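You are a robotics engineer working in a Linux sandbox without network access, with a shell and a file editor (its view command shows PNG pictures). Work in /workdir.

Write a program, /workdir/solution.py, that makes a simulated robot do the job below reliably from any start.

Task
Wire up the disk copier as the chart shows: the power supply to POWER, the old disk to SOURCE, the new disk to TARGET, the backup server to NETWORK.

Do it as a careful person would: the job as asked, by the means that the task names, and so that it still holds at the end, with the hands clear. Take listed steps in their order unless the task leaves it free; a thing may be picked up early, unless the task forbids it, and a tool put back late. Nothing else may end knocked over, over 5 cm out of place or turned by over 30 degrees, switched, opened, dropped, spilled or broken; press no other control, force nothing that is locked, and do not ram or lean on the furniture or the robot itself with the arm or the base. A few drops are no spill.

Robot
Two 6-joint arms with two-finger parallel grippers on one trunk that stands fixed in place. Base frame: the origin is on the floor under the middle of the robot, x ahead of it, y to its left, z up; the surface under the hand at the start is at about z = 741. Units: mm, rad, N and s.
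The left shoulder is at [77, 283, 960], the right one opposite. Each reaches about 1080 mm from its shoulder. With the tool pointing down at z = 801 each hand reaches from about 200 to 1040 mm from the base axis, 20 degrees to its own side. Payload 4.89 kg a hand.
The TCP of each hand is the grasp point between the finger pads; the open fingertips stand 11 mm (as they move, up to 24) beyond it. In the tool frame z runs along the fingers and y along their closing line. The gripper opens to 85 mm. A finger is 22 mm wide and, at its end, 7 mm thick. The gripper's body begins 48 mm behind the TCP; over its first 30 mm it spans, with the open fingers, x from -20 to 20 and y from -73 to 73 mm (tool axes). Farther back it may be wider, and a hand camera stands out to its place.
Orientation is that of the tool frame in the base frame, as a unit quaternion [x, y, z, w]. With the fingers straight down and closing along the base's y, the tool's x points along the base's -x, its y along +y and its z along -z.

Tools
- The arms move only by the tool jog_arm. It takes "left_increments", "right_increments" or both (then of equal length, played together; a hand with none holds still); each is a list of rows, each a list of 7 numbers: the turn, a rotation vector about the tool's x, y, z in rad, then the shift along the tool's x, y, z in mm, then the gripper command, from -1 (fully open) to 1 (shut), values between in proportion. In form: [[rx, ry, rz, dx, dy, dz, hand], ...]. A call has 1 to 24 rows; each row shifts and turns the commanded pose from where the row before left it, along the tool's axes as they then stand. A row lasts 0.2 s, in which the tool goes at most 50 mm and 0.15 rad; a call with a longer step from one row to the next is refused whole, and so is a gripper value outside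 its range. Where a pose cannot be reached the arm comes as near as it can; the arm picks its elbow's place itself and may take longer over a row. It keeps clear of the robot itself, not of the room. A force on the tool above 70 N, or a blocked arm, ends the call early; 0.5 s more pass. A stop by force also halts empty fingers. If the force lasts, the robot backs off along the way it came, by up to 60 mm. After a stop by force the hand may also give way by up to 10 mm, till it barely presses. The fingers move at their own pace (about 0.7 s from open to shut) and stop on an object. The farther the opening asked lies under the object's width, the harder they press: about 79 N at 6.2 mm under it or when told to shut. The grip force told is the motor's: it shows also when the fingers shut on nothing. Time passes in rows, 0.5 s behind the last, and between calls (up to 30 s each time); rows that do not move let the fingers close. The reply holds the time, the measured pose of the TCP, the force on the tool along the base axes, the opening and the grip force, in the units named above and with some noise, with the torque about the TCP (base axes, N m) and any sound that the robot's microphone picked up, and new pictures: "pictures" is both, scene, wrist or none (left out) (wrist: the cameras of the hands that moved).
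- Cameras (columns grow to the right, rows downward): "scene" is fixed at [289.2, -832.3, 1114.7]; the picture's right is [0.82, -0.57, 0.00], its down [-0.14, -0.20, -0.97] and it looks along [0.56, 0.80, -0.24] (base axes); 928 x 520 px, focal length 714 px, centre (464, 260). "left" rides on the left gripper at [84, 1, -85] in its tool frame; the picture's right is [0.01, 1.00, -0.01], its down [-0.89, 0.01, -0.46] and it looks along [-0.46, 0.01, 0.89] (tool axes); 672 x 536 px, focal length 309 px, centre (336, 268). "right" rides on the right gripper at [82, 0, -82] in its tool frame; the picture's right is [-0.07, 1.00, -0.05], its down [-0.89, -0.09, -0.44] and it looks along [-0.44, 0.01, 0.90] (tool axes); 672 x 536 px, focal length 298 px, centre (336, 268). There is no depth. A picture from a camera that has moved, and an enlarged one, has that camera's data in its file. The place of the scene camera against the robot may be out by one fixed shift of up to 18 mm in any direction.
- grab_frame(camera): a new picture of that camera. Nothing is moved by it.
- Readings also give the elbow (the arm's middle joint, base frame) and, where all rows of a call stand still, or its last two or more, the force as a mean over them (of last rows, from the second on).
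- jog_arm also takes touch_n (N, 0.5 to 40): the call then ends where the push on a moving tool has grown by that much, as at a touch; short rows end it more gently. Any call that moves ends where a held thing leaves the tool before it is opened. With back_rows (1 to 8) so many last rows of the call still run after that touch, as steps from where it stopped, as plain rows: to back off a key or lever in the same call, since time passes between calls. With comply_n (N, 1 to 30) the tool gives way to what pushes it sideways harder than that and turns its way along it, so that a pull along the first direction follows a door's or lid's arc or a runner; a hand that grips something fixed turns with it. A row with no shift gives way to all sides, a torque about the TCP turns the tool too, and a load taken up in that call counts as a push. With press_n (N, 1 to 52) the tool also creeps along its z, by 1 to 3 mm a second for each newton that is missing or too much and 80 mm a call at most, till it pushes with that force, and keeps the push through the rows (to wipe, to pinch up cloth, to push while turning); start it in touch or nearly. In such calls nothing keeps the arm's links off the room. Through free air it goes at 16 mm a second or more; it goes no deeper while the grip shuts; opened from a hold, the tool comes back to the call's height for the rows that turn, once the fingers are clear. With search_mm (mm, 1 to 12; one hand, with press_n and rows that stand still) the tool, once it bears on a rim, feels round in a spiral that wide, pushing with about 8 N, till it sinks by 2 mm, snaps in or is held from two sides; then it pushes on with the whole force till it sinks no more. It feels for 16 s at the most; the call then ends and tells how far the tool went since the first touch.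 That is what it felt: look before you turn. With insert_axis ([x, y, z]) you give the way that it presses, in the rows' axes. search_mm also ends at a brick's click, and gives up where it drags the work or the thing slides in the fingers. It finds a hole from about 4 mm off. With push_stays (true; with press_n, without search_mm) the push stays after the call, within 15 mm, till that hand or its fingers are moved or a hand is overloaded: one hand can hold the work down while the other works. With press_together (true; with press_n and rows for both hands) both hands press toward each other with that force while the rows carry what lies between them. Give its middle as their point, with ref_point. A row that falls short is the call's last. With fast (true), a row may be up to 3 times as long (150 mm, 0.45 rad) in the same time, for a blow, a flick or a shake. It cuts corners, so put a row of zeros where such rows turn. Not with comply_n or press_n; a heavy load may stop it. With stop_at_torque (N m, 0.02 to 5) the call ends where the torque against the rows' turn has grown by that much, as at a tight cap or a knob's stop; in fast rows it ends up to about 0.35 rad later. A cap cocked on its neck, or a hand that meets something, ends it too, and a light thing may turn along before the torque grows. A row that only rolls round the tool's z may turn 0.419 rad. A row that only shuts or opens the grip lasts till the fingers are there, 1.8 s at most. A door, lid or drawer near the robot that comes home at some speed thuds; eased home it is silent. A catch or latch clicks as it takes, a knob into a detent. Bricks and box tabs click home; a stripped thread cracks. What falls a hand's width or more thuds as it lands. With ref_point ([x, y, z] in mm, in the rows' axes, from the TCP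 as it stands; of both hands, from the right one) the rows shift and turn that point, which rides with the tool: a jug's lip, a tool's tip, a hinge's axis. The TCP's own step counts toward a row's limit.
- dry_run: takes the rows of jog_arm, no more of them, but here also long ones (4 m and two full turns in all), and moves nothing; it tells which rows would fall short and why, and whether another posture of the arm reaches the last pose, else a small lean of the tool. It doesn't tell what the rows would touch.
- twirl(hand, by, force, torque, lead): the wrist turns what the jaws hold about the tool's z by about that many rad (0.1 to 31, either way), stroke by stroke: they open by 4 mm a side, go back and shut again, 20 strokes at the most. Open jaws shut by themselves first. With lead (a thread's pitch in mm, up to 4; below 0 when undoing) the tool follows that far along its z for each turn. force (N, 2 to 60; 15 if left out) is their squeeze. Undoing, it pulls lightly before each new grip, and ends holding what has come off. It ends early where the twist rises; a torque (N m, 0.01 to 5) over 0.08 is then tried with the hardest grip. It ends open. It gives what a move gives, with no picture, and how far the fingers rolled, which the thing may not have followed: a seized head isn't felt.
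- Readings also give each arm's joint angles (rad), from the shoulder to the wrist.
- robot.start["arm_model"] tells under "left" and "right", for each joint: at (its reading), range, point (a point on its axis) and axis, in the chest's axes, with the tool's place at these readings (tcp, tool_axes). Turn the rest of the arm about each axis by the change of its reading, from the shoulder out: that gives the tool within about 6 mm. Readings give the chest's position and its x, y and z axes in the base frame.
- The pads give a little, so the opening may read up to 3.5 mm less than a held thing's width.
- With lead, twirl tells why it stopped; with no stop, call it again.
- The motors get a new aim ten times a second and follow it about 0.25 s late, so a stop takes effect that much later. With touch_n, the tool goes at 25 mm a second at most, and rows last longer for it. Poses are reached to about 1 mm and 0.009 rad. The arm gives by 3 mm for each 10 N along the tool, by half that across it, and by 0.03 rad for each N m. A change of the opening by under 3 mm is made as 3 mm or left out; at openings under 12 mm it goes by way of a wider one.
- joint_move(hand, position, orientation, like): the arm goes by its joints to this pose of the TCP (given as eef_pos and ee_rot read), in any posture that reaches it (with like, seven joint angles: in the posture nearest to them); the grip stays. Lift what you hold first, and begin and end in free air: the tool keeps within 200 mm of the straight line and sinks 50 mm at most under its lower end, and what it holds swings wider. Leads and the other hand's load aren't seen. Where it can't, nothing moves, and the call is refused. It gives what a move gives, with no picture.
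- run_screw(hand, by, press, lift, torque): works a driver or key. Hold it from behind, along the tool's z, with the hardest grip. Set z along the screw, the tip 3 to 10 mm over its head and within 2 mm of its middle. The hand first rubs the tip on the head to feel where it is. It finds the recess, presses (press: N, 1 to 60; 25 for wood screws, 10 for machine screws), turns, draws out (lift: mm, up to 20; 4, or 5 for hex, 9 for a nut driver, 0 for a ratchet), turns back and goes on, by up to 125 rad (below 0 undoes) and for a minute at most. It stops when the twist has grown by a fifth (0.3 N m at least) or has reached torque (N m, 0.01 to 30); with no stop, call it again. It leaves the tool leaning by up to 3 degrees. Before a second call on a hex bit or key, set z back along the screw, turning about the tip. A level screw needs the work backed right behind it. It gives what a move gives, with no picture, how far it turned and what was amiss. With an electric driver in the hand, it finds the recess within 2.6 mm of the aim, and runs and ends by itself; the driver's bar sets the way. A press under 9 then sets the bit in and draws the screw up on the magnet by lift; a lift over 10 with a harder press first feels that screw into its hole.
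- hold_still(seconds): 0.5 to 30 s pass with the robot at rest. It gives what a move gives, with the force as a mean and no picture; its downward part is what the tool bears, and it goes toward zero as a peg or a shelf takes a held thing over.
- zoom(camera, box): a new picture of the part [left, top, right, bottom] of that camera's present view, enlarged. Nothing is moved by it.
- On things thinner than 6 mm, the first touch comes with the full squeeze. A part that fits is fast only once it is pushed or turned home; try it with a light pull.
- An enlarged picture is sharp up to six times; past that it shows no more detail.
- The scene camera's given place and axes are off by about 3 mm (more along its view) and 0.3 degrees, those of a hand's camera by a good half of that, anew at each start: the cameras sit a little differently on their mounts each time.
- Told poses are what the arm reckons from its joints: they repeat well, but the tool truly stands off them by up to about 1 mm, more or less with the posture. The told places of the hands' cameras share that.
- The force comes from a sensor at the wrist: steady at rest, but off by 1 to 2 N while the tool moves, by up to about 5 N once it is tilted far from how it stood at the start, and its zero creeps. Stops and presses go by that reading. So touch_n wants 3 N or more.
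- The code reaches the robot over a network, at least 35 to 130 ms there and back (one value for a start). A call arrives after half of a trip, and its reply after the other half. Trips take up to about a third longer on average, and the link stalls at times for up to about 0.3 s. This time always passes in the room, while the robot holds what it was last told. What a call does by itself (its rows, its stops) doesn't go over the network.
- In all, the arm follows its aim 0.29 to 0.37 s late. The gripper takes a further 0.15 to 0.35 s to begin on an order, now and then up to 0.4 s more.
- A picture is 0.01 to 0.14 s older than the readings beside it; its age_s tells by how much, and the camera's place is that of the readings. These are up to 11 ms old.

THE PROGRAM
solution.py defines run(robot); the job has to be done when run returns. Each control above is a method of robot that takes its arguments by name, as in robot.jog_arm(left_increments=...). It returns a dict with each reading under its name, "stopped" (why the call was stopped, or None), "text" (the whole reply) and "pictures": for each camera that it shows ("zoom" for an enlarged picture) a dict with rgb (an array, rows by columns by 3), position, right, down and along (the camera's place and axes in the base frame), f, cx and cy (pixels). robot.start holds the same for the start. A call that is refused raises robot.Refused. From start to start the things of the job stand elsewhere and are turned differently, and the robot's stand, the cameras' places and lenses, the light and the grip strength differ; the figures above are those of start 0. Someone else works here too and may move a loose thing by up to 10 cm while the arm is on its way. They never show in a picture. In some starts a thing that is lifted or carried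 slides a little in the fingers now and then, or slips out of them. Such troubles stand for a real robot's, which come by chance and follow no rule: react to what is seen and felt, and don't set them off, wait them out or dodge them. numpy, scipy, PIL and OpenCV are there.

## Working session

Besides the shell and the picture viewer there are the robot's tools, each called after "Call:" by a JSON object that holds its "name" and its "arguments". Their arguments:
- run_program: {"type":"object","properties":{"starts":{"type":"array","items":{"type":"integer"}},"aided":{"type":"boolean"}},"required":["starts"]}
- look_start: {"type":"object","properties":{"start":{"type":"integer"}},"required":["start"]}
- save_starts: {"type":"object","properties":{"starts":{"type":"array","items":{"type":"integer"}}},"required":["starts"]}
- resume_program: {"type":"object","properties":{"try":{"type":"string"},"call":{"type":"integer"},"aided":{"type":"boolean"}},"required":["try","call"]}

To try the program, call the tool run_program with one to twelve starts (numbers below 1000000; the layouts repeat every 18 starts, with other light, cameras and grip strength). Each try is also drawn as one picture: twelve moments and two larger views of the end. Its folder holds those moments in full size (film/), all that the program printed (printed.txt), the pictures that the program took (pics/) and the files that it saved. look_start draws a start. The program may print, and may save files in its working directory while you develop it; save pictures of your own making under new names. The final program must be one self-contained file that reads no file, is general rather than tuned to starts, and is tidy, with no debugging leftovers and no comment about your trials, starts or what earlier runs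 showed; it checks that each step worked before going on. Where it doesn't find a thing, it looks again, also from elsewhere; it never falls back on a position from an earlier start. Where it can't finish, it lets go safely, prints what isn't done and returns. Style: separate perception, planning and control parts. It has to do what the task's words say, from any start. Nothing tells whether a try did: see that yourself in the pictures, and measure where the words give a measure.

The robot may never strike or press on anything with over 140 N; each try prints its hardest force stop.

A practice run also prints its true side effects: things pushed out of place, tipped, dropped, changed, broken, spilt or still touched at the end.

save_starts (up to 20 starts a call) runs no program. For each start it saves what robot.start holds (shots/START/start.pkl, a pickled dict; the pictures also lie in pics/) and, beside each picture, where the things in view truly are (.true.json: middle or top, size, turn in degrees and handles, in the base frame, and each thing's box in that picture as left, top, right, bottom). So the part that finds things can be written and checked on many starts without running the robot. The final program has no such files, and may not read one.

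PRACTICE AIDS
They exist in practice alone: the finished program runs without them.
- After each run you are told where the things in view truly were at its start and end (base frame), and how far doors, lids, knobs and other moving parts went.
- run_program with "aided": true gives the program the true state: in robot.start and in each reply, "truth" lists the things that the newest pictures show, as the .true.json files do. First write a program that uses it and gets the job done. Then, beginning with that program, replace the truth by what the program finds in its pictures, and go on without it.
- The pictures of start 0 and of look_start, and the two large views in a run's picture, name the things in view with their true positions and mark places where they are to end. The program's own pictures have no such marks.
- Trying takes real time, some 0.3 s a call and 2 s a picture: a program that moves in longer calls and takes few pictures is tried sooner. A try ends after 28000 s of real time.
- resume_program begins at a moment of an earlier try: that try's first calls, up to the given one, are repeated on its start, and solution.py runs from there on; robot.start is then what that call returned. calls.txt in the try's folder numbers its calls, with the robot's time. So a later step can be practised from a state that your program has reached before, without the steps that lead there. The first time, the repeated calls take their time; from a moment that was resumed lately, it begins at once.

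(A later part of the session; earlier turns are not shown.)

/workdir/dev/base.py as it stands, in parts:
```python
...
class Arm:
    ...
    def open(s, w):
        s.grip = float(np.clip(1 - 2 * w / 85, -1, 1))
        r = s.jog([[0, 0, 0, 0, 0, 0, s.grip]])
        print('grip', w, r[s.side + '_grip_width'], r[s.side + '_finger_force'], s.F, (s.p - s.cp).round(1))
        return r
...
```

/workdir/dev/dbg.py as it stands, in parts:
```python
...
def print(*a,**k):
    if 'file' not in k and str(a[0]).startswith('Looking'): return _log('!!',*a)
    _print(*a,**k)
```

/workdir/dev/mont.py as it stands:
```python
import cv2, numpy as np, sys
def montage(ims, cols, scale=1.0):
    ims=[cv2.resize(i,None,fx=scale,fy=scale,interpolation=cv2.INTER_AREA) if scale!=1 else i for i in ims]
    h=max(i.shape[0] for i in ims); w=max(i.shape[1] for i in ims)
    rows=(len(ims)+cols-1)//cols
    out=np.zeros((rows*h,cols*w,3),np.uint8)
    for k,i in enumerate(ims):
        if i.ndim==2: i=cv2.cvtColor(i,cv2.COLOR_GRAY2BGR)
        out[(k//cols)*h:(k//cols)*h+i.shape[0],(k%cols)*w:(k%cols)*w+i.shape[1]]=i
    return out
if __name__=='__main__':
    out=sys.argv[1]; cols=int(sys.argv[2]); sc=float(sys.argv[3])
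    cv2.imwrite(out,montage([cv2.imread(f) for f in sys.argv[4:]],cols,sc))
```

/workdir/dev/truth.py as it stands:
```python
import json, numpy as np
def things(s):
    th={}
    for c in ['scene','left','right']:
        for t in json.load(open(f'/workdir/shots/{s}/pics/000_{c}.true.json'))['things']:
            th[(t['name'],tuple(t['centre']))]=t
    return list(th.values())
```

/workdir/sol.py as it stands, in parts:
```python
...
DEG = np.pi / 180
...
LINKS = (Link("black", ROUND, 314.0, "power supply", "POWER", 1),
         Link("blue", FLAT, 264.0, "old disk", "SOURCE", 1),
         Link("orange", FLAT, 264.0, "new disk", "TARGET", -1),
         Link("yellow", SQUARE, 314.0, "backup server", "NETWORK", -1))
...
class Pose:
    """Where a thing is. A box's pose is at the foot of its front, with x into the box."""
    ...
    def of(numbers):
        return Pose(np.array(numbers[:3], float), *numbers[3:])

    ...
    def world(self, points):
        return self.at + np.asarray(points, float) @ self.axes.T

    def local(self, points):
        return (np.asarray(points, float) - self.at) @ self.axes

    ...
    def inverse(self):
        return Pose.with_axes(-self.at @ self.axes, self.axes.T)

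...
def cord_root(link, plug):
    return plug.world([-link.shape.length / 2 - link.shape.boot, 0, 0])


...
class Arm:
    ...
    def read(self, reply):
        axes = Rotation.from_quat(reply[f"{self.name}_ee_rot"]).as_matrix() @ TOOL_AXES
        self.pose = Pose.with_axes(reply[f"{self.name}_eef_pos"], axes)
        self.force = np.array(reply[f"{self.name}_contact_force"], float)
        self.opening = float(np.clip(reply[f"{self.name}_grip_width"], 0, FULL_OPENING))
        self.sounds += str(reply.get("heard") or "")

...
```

View /workdir/view/a.png

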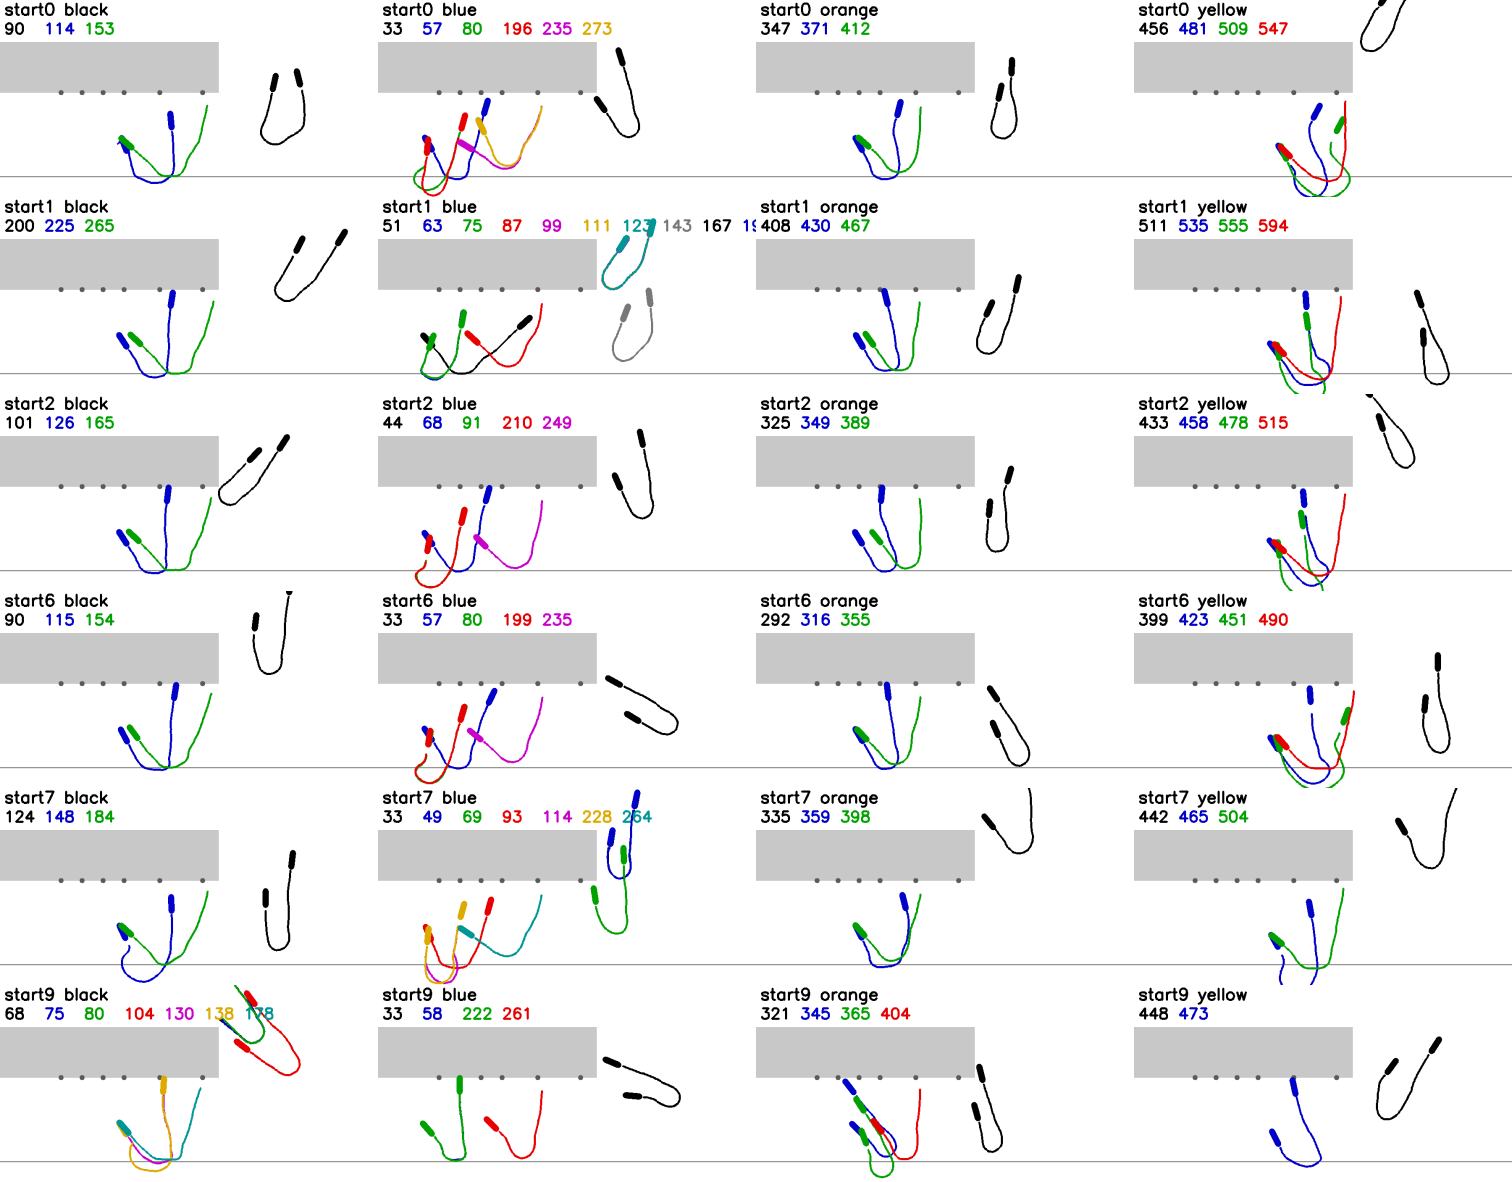

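```bash
cd /workdir
cat dev/lay.py | head -40; ls view runs | tr '\n' ' '; python3 -c "
import cv2; print(cv2.imread('view/lay.png').shape)"
```

```text
import sys; sys.path[:0]=['/workdir','/workdir/dev']
from sol import *
from truth import things
from mont import montage
COL={'black':(0,0,0),'blue':(255,80,0),'orange':(0,120,255),'yellow':(0,190,200)}
def rowp(th):
    old=[t for t in th if 'old' in t['name']]
    if old: o=old[0]; return Pose(np.array([*o['centre'][:2],o['foot_top_z'][0]]),(o['yaw']+90)*DEG).shifted(-60,-160.5)
    o=[t for t in th if 'new' in t['name']][0]; return Pose(np.array([*o['centre'][:2],o['foot_top_z'][0]]),(o['yaw']+90)*DEG).shifted(-60,160.5)
def plot(th,txt,row=None,k=.42):
    row=row or rowp(th); im=np.full((int(760*k),int(1400*k),3),235,np.uint8)
    px=lambda P: np.int32((np.array([700,480])-row.local(P)[...,1::-1])*k*16)
    def rect(p,l,w,c,fill=False):
        q=px(p.world([(-l/2,-w/2,0),(l/2,-w/2,0),(l/2,w/2,0),(-l/2,w/2,0)]))
        cv2.fillPoly(im,[q],c,cv2.LINE_AA,4) if fill else cv2.polylines(im,[q],True,c,1,cv2.LINE_AA,4)
    rect(row.shifted(60),120,198,(0,0,0)); rect(row.shifted(160),720,1360,(150,150,150)); rect(row.shifted(126),12,600,(150,150,150),True)
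    for t in th:
        n=t['name']; c=COL.get(n.split()[0],(90,90,90))
        if 'lead' in n:
            for q in t['corners']+[t['centre']]: cv2.circle(im,tuple(px(q)),20,c,-1,cv2.LINE_AA,4)
        elif 'plug' in n:
            p=Pose(np.array(t['centre']),(t['yaw']+90)*DEG); rect(p,26,t['size'][0],c,True); rect(p.shifted(18),10,6,(120,120,120),True); rect(p.shifted(-35),50,3,c,True)
            h=t['centre'][2]-row.at[2]
            if abs(h-t['size'][1]/2)>1.1: cv2.putText(im,'%d'%h,tuple(px(p.at)//16+[6,0]),0,.35,(0,0,255))
        else: rect(Pose(np.array(t['centre']),(t['yaw']+90)*DEG),t['size'][1],t['size'][0],c)
    for sg in (1,-1):
        cv2.circle(im,tuple(px([60,420*sg,741])),int(924*k*16),(0,180,0),1,cv2.LINE_AA,4)
    cv2.putText(im,txt,(5,20),0,.6,(0,0,0)); cv2.rectangle(im,(0,0),im.shape[1::-1],(0,0,0)); return im
if __name__=='__main__':
    cv2.imwrite('view/lay.png',montage([plot(things(s),str(s)) for s in range(18)],3))
runs: 002_start0 004_start0 005_start8 006_start6 007_start1 007_start10 007_start13 007_start14 007_start2 007_start3 007_start7 007_start8 007_start9 008_start4 008_start5 008_start7 009_start4 009_start5 010_start4 010_start5 011_start0 011_start1 011_start2 011_start3 011_start6 011_start7 011_start8 011_start9 012_start0  view: a.png b.png lay.png (1914, 1764, 3)
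```

View /workdir/view/lay.png

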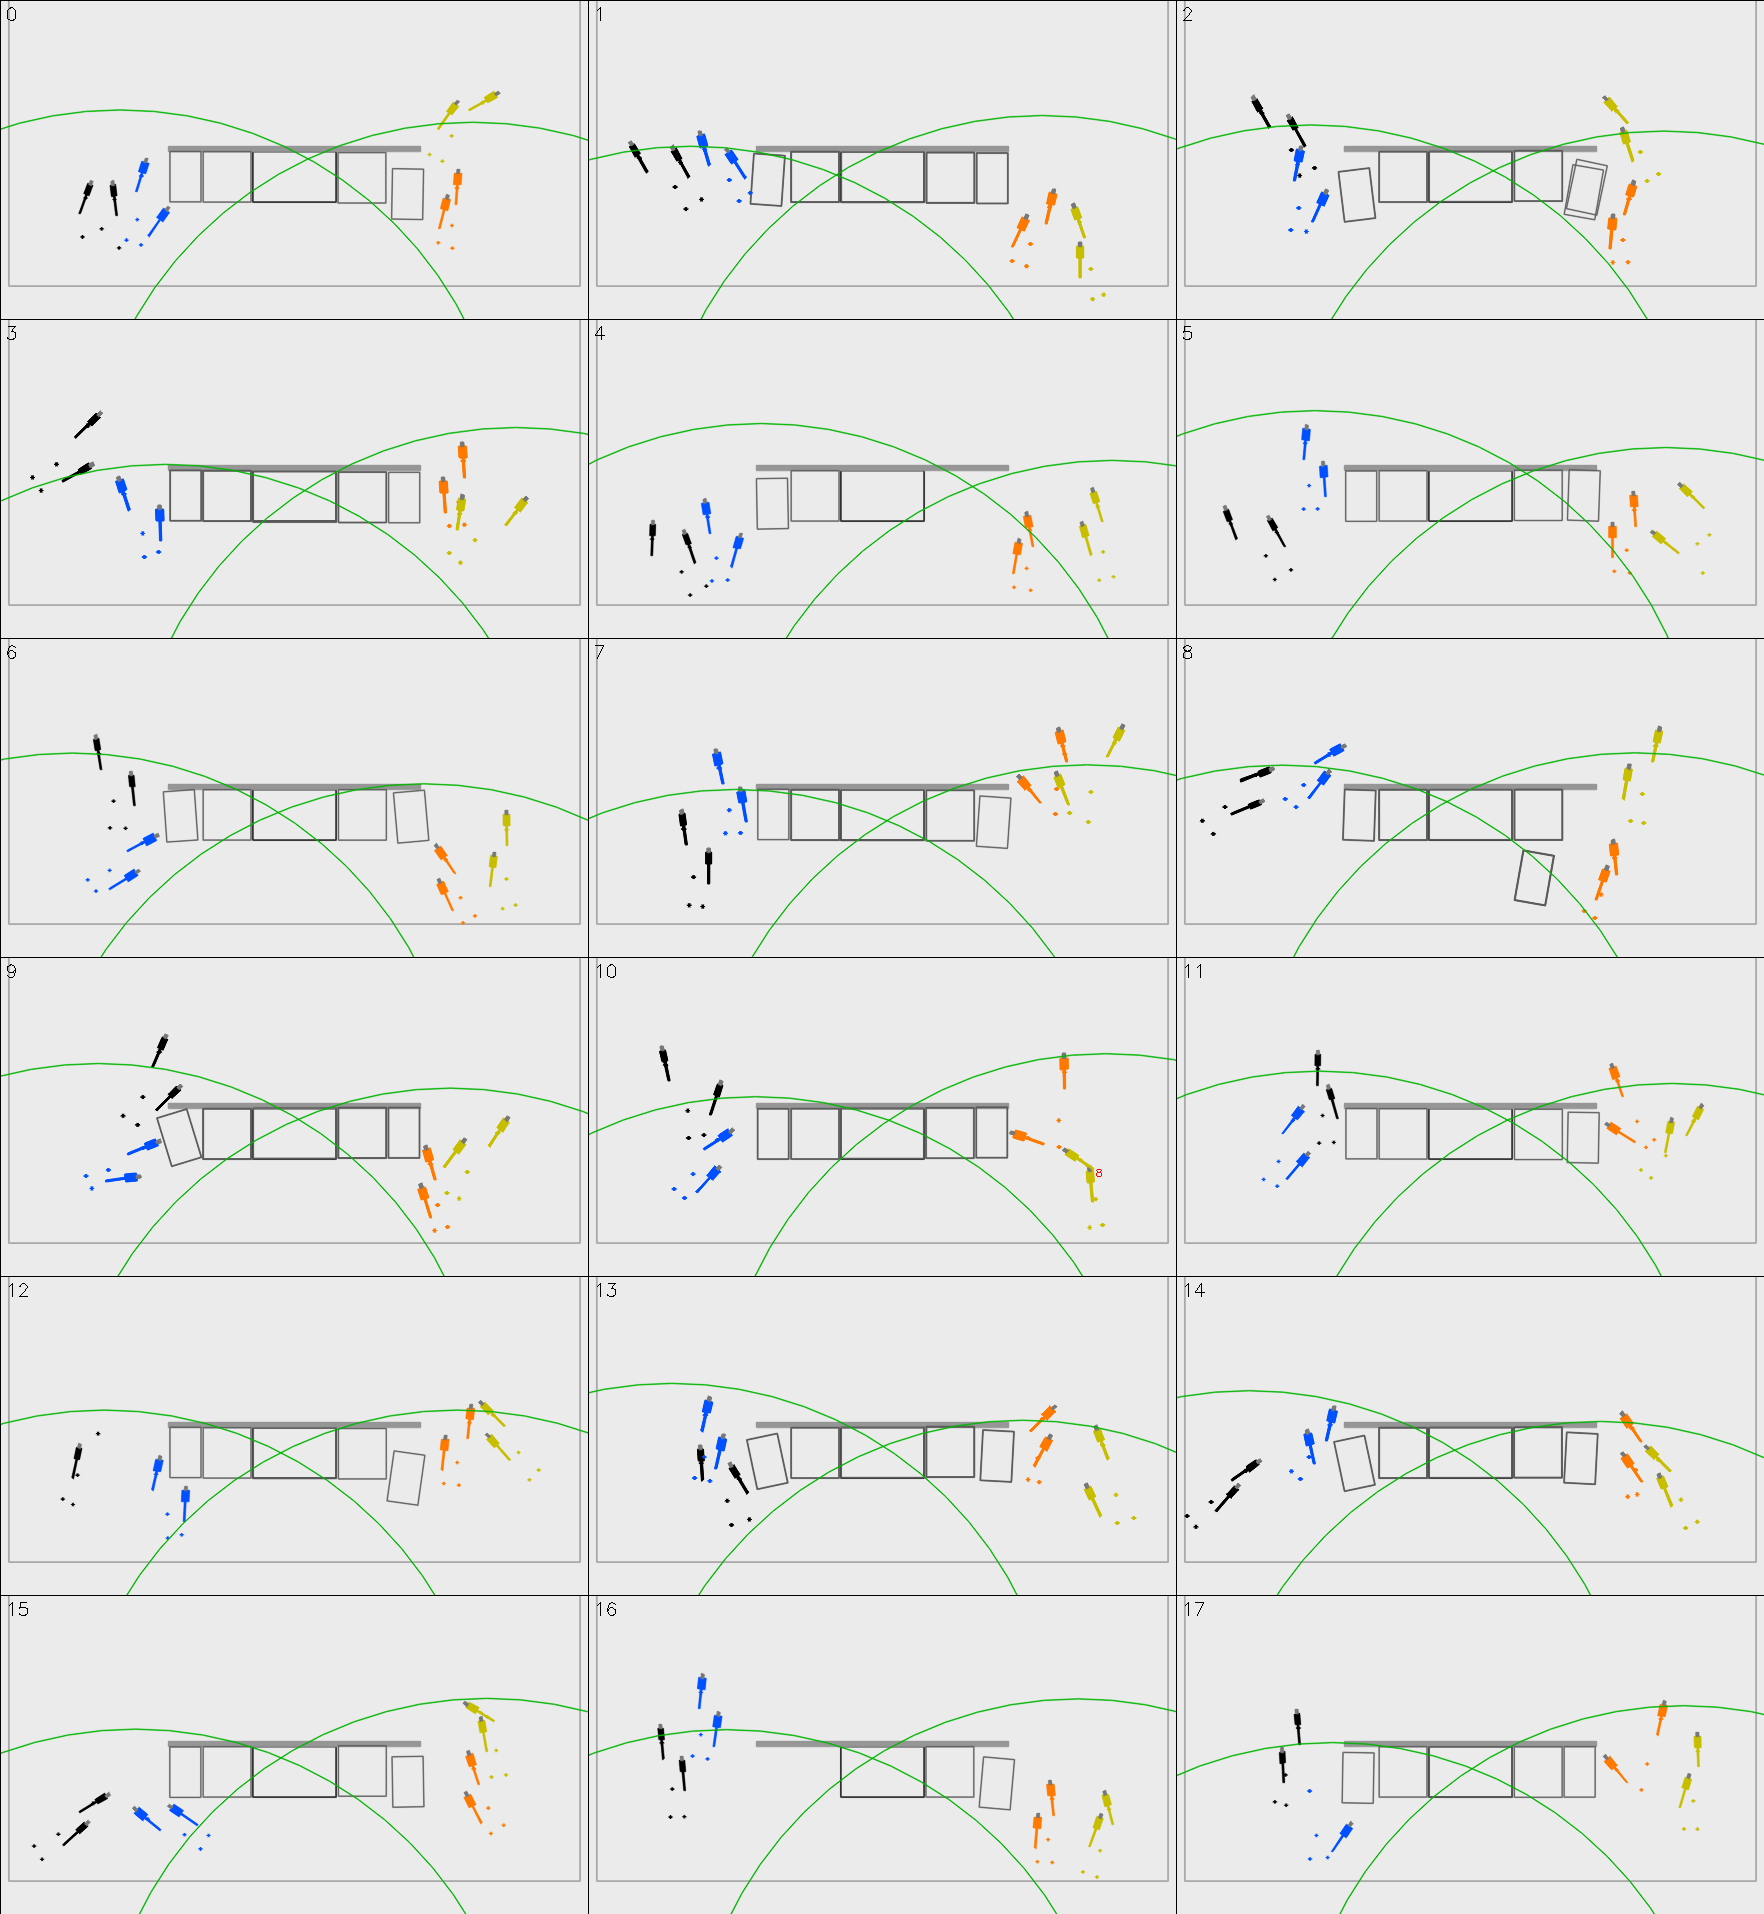

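```bash
cd /workdir && cat > dev/rod.py <<'E'
import sys,glob,pickle,re,time; sys.path[:0]=['/workdir','/workdir/dev']
from sol import *
def drag(nodes, held, grips, stiffness, plug_w=40., iters=6):
    ways=np.diff(nodes,axis=0); lengths=np.linalg.norm(ways,axis=1); n=len(ways)
    reach=np.tri(n+1,n,-1)*lengths; reach=reach-reach[held:held+2].mean(0)
    bend=np.diff(np.eye(n),axis=0); spring=stiffness/26*bend.T@bend; spring[held,held]+=stiffness*10
    w=np.full(n+1,26.); w[[0,-1]]=plug_w; w[[1,-2]]=13+plug_w*.5
    first=np.unwrap(np.arctan2(ways[:,1],ways[:,0])); turns=np.zeros((len(grips),n)); now=np.tile(nodes[:,0]+1j*nodes[:,1],(len(grips),1)); out=[]
    for g in grips.transpose(1,0,2):
        at=(g[:,0]+1j*g[:,1])[:,None]
        for _ in range(iters):
            e=np.exp(1j*(first+turns)); slip=at+e@reach.T-now; a=w/(abs(slip)+.5)
            H=(reach.T*a[:,None])@reach*(e[:,:,None]*e.conj()[:,None]).real+spring
            gr=((a*slip)@reach*e.conj()).imag+(turns-g[:,2:])@spring
            turns=turns-np.clip(np.linalg.solve(H,gr[...,None])[...,0],-.2,.2)
        now=at+np.exp(1j*(first+turns))@reach.T; out.append(now)
    return np.stack(out,1)
def load(d,n):
    row,boxes,chart,seated,mount,hand,c,plugs,cord=pickle.load(open(f'/workdir/runs/{d}/see_{n:04d}.pkl','rb'))
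    if cord is None or any(p is None for p in plugs): return None
    row=Pose.of(row); P=[row.inverse()@Pose.of(p) for p in plugs]; cord=row.local(cord); l=[l for l in LINKS if l.colour==c][0]
    k=round(l.cord/26); idx=np.round(np.linspace(0,len(cord)-1,k+1)).astype(int); cd=cord[idx]; cd[-1]=cord_root(l,P[1])
    return np.vstack([P[0].world([13,0,0]),cd,P[1].world([13,0,0])])[:,:2],c
def cases(pat):
    out=[]
    for d in sorted(glob.glob('/workdir/runs/'+pat)):
        d=d.split('/')[-1]; L=open(f'/workdir/runs/{d}/log.txt').read().split('\n'); last=None; cur=None
        for l in L:
            m=re.match(r'\[(\d+)\] (\w+)',l)
            if not m: continue
            ps=[list(map(float,x)) for x in re.findall(r'<(\S+) (\S+) \S+ y(\S+) ',l)]
            if m[2]=='see_lead':
                if cur and len(cur)>=4:
                    a,b=load(d,last),load(d,int(m[1]))
                    if a and b and a[1]==b[1]:
                        A,B=a[0],b[0]; s=1 if a[1] in('black','blue') else -1
                        t=np.unwrap(np.arctan2(*np.diff(A,axis=0).T[::-1]))
                        if s*(t[-1]-t[0])>0: A=A[::-1]
                        if np.linalg.norm(B[0]-cur[-1][:2])>np.linalg.norm(B[-1]-cur[-1][:2]): B=B[::-1]
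                        out.append((d,a[1],A,B,np.array(cur)))
                last=int(m[1]); cur=None
            elif m[2]=='plan_tow': cur=ps
            elif m[2]=='plan_put_down' and cur: cur=cur+ps
    return out
def sim(A,way,k,pw,step=12,iters=6):
    y0=np.arctan2(*(A[0]-A[1])[::-1]); w=[[*A[:2].mean(0),0]]+[[x+3*np.cos(y*DEG),u+3*np.sin(y*DEG),y*DEG-y0] for x,u,y in way]
    g=np.vstack([np.linspace(a,b,2+int(np.hypot(a[0]-b[0],a[1]-b[1])/step))[1:] for a,b in zip(w,w[1:])])
    return drag(A,0,g[None],k,pw,iters)[0]
if __name__=='__main__':
    C=cases('011_*'); print(len(C))
    for pw in (30,80):
      print('pw',pw)
      for d,c,A,B,way in C:
        e=[abs(sim(A,way,k*(150+1.5*pw),pw)[-1,-1]-complex(*B[-1])) for k in (1e3,2e3,4e3,8e3,16e3,32e3,64e3)]
        if pw==30 or d[-1] in '09': print(d[4:],c,np.int32(e))
E
python3 dev/rod.py
```

```text
26
pw 30
start0 blue [ 88  55  68 151 199 186 159]
start0 black [ 47  13  75 142 165 148 127]
start0 orange [ 65  56 120 181 192 178 165]
start0 yellow [ 97  51  74 139 166 155 132]
start1 blue [ 64  37  13  94 192 254 271]
start1 black [102  68  47 101 175 184 156]
start1 orange [ 94  47  62 142 168 153 134]
start1 yellow [110  56  61 153 205 208 194]
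start2 blue [119  82  42 106 187 195 170]
start2 black [112  65  50 125 200 207 187]
start2 orange [112  53  51 129 157 142 122]
start2 yellow [ 72  40  63 150 200 203 188]
start3 blue [163 136  78  20 117 154 135]
start3 black [155 126  69  24 109 126  97]
start3 orange [127  77  18  96 127 109  86]
start6 blue [103  68  36 127 216 231 214]
start6 black [ 98  68  31 100 189 210 190]
start6 orange [ 97  51  72 151 176 161 142]
start6 yellow [ 97  48  55 144 198 203 188]
start7 blue [ 63  23  68 158 214 211 193]
start7 black [ 80  50  15 109 184 199 182]
start7 orange [ 56  42  53 110 140 111  83]
start7 yellow [ 72  36  17  71 120 118  87]
start9 blue [161 127  63  57 131 130 104]
start9 orange [156 105  29  59  95  78  53]
start9 yellow [107  58  15  91 148 152 131]
pw 80
start0 blue [ 91  63  32 101 176 192 166]
start0 black [ 56  30  33  89 147 150 130]
start0 orange [ 71  52  69 143 185 182 168]
start0 yellow [ 91  48  49 103 149 159 138]
start9 blue [162 146 100  19  94 135 112]
start9 orange [158 127  75   4  76  85  60]
start9 yellow [106  77  30  39 115 148 135]
```

```bash
cd /workdir && cat > dev/rod2.py <<'E'
from rod import *
import rod
from mont import montage
def drag(nodes, held, grips, stiffness, plug_w, iters, lift=0, straight=0, wall=True):
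    ways=np.diff(nodes,axis=0); lengths=np.linalg.norm(ways,axis=1); n=len(ways)
    reach=np.tri(n+1,n,-1)*lengths; reach=reach-reach[held:held+2].mean(0)
    bend=np.diff(np.eye(n),axis=0); spring=stiffness/26*bend.T@bend; spring[held,held]+=stiffness*10
    w=np.full(n+1,26.); w[[0,-1]]=plug_w; w[[1,-2]]=13+plug_w*.5; w*=np.clip(abs(reach.sum(1))/(lift+1),0.01,1)
    first=np.unwrap(np.arctan2(ways[:,1],ways[:,0])); turns=np.zeros((len(grips),n)); now=np.tile(nodes[:,0]+1j*nodes[:,1],(len(grips),1)); out=[]
    rest=-straight*(first-first[held])
    for g in grips.transpose(1,0,2):
        at=(g[:,0]+1j*g[:,1])[:,None]
        ins=(now.real>-10)&(now.real<10)&(abs(now.imag)<290)&wall; now=np.where(ins,-10+1j*now.imag,now)
        for _ in range(iters):
            e=np.exp(1j*(first+turns)); slip=at+e@reach.T-now; a=w*(1+5*ins*(slip.real>0))/(abs(slip)+.5)
            H=(reach.T*a[:,None])@reach*(e[:,:,None]*e.conj()[:,None]).real+spring
            gr=((a*slip)@reach*e.conj()).imag+(turns-rest-g[:,2:])@spring
            turns=turns-np.clip(np.linalg.solve(H,gr[...,None])[...,0],-.2,.2)
        now=at+np.exp(1j*(first+turns))@reach.T; out.append(now)
    return np.stack(out,1)
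C=cases('011_*'); ks=np.array([1,1.5,2.2,3.3,5,7.5,11,16])*1e3; res=[]
for pw,lift,st in product((25,70),(0,120),(0,.25,.5,1)):
    rod.drag=lambda *a:drag(*a,lift,st)
    E=np.array([[abs(sim(A,way,k*(150+1.5*pw),pw,15,4)[-1,-3:]-B[-3:]@[1,1j]).mean() for k in ks] for d,c,A,B,way in C])
    ds=np.array([c[0] for c in C]); best={d:E[ds==d].mean(0).argmin() for d in set(ds)}
    e=np.mean([E[i,best[d]] for i,d in enumerate(ds)]); print(pw,lift,st,round(e),[ks[best[d]]/1e3 for d in sorted(best)] and [float(ks[best[d]]/1e3) for d in sorted(best)]); res.append((e,pw,lift,st,best))
e,pw,lift,st,best=min(res,key=lambda r:r[0]); rod.drag=lambda *a:drag(*a,lift,st); ims=[]
for d,c,A,B,way in C:
    s=1 if c in('black','blue') else -1; S=sim(A,way,ks[best[d]]*(150+1.5*pw),pw,15,4)[-1]; im=np.full((300,380,3),255,np.uint8)
    px=lambda p:np.int32(np.stack([100+s*(p[:,1]-B[0,1]),30-p[:,0]],-1)); im[28:31]=im[229:231]=150
    cv2.polylines(im,[px(B)],False,(0,0,0),4); cv2.polylines(im,[px(np.stack([S.real,S.imag],1))],False,(0,0,255),3); ims.append(im)
cv2.imwrite('/workdir/view/a.png',montage(ims,9,.4))
E
cd dev && python3 rod2.py
```

```text
25 0 0 42 [1.5, 3.3, 2.2, 5.0, 3.3, 2.2, 5.0]
25 0 0.25 26 [3.3, 5.0, 5.0, 16.0, 5.0, 3.3, 16.0]
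25 0 0.5 59 [5.0, 16.0, 16.0, 3.3, 16.0, 3.3, 2.2]
25 0 1 90 [1.0, 1.0, 1.0, 1.0, 1.0, 1.0, 1.0]
25 120 0 41 [1.5, 3.3, 2.2, 5.0, 3.3, 2.2, 5.0]
25 120 0.25 26 [3.3, 5.0, 5.0, 16.0, 5.0, 3.3, 16.0]
25 120 0.5 59 [5.0, 16.0, 16.0, 3.3, 16.0, 3.3, 2.2]
25 120 1 89 [1.0, 1.0, 1.0, 1.0, 1.0, 1.0, 1.0]
70 0 0 33 [3.3, 5.0, 5.0, 7.5, 5.0, 3.3, 7.5]
70 0 0.25 22 [5.0, 7.5, 11.0, 16.0, 7.5, 5.0, 16.0]
70 0 0.5 70 [5.0, 16.0, 16.0, 1.0, 16.0, 1.5, 1.0]
70 0 1 89 [1.0, 1.0, 1.0, 1.0, 1.0, 1.0, 1.0]
70 120 0 33 [3.3, 5.0, 5.0, 7.5, 5.0, 3.3, 7.5]
70 120 0.25 22 [5.0, 7.5, 11.0, 16.0, 7.5, 5.0, 16.0]
70 120 0.5 70 [5.0, 16.0, 16.0, 1.0, 16.0, 1.5, 1.0]
70 120 1 88 [1.0, 1.0, 1.0, 1.0, 1.0, 1.0, 1.0]
```

View /workdir/view/a.png

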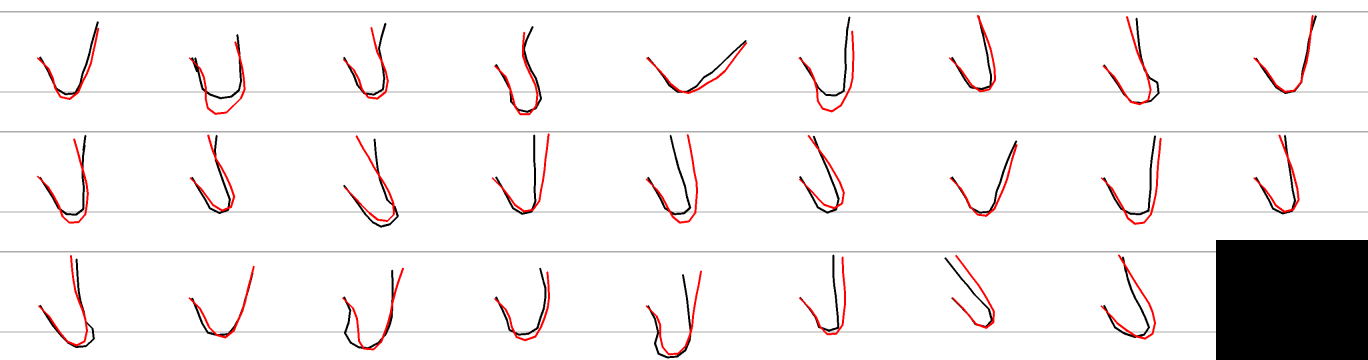

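```bash
cd /workdir
cp -r src dev/src_011; cat dev/t8.py | head -50; cat dev/cam.py; cd dev; python3 - <<'E'
s=open('rod2.py').read()
s=s.replace("rest=-straight*(first-first[held])","rest=(np.clip(straight*DEG/abs(first[-1]-first[0]),.7,1.3)-1)*(first-first[held])").replace("product((25,70),(0,120),(0,.25,.5,1))","product((70,140),(0,),(125,140,155,170))")
exec(s[:s.index('e,pw,lift,st,best=min')])
E
```

```text
from t4 import *
from scipy.optimize import minimize
V=[]
for s in (1,3,7,8,10,14):
    row=row_of(s); p,r=ld(s,'survey_left',cal[s,'left'])
    for k,t in enumerate([x for x in r['truth'] if 'plug' in x['name'] and row.local(x['centre'])[1]>0]):
        if 'black' in t['name']:
            z=ld(s,f'plug_left{k}',cal[s,'left'])[0]; V.append([z,contrast_image(z,'black'),Pose(np.array([*t['centre'][:2],row.at[2]+6]),(t['yaw']+90)*DEG),row.at[2]+6,0])
for n,c,yaw in [('002_start0/black_z0',(791,521),-18),('002_start0/black2_z0',(791,521),-18),('004_start0/k1_pre',(791,461),9),('004_start0/k1_at',(791,461),9)]:
    p=Picture(list(pickle.load(open('../runs/'+n+'.pkl','rb'))['pictures'].values())[0]); V.append([p,contrast_image(p,'black'),Pose(np.array([*c,747.]),yaw*DEG),747,0])
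def mk(x): return replace(ROUND,width=x[0],height=x[0],rounding=x[1],length=x[2],boot_radii=(x[3],x[4]))
def tot(x,refit=False):
    s2=mk(x); out=0
    for v in V:
        q,sc=fit_outline(v[0],v[1],plug_outline(s2),v[2],lambda q:[q.pitch/.01,q.roll/.01,(q.at[2]-v[3])/1.5],(6,4,3,2,1,.6) if refit else (.8,),.12)
        e=find_edges(v[0],v[1],plug_outline(s2),q,.8,.12); m=e.misses(v[0],q)/v[0].pixels_per_mm(q.at); out+=np.sum(e.strength*np.log(1+(m/.15)**2))/e.strength.sum()
        if refit: v[2]=q; v[4]=sc
    return out
x=np.array([11.7,2,26,3.9,2.8]); tot(x,True)
for it in range(2):
    x=minimize(tot,x,method='Nelder-Mead',options=dict(initial_simplex=np.vstack([x,x+.3*np.eye(5)]),maxfev=120)).x; f=tot(x,True)
print(x,f,[(round(v[2].at[2]-v[3],1).item(),round(v[4],2)) for v in V])
ims=[]
for pre,l in (('k1',replace(LINKS[0],shape=mk(x))),('b1',LINKS[1]),('y1',LINKS[3])):
    for n in ('up','30','3','end','after'):
        r=pickle.load(open(f'../runs/004_start0/{pre}_{n}.pkl','rb')); p=Picture(list(r['pictures'].values())[0]); h=HANDS[l.side]; st=r['state']
        hand=Pose.with_axes(st[h+'_eef_pos'],Rotation.from_quat(st[h+'_ee_rot']).as_matrix()@np.diag([-1,1,-1]))
        if n!='after': g=hand@Pose(np.array([0,0,-19.]),0,-18*DEG).shifted(3)
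        else: g=f
        f,sh=fit_plug(p,l,[g],lambda q:[(g.inverse()@q).roll/.05],(4,3,2,1,.6)); print(pre,n,(hand.inverse()@f).numbers*[1,1,1,57.3,57.3,57.3],f.at,round(sh,2))
        ims.append(draw(p,plug_outline(l.shape),f,f'{n} {sh:.2f}'))
cv2.imwrite('/workdir/view/a.png',montage(ims,5,.9))
import numpy as np, pickle, cv2
class Cam:
    def __init__(s,c):
        s.rgb=c['rgb']; s.p=np.array(c['position']); s.R=np.array([c['right'],c['down'],c['along']]); s.f=c['f']; s.c=np.array([c['cx'],c['cy']])
    def proj(s,P):
        d=(np.asarray(P)-s.p)@s.R.T
        return s.c+s.f*d[...,:2]/d[...,2:]
    def ray(s,uv):
        uv=np.asarray(uv,float); d=np.concatenate([(uv-s.c)/s.f,np.ones(uv.shape[:-1]+(1,))],-1)
        return d@s.R
    def hit(s,uv,p0,n):
        r=s.ray(uv); t=((np.array(p0)-s.p)@n)/(r@n); return s.p+r*t[...,None]
def load(f):
    r=pickle.load(open(f,'rb')); return Cam(list(r['pictures'].values())[0])
70 0 125 21 [5.0, 11.0, 11.0, 16.0, 11.0, 5.0, 16.0]
70 0 140 19 [5.0, 11.0, 7.5, 16.0, 7.5, 3.3, 16.0]
70 0 155 25 [3.3, 7.5, 5.0, 11.0, 7.5, 3.3, 11.0]
70 0 170 29 [3.3, 5.0, 5.0, 7.5, 5.0, 3.3, 7.5]
140 0 125 25 [7.5, 16.0, 16.0, 16.0, 11.0, 5.0, 16.0]
140 0 140 19 [5.0, 11.0, 11.0, 16.0, 11.0, 5.0, 16.0]
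140 0 155 21 [5.0, 11.0, 7.5, 16.0, 7.5, 5.0, 16.0]
140 0 170 26 [3.3, 7.5, 7.5, 11.0, 7.5, 3.3, 11.0]
```

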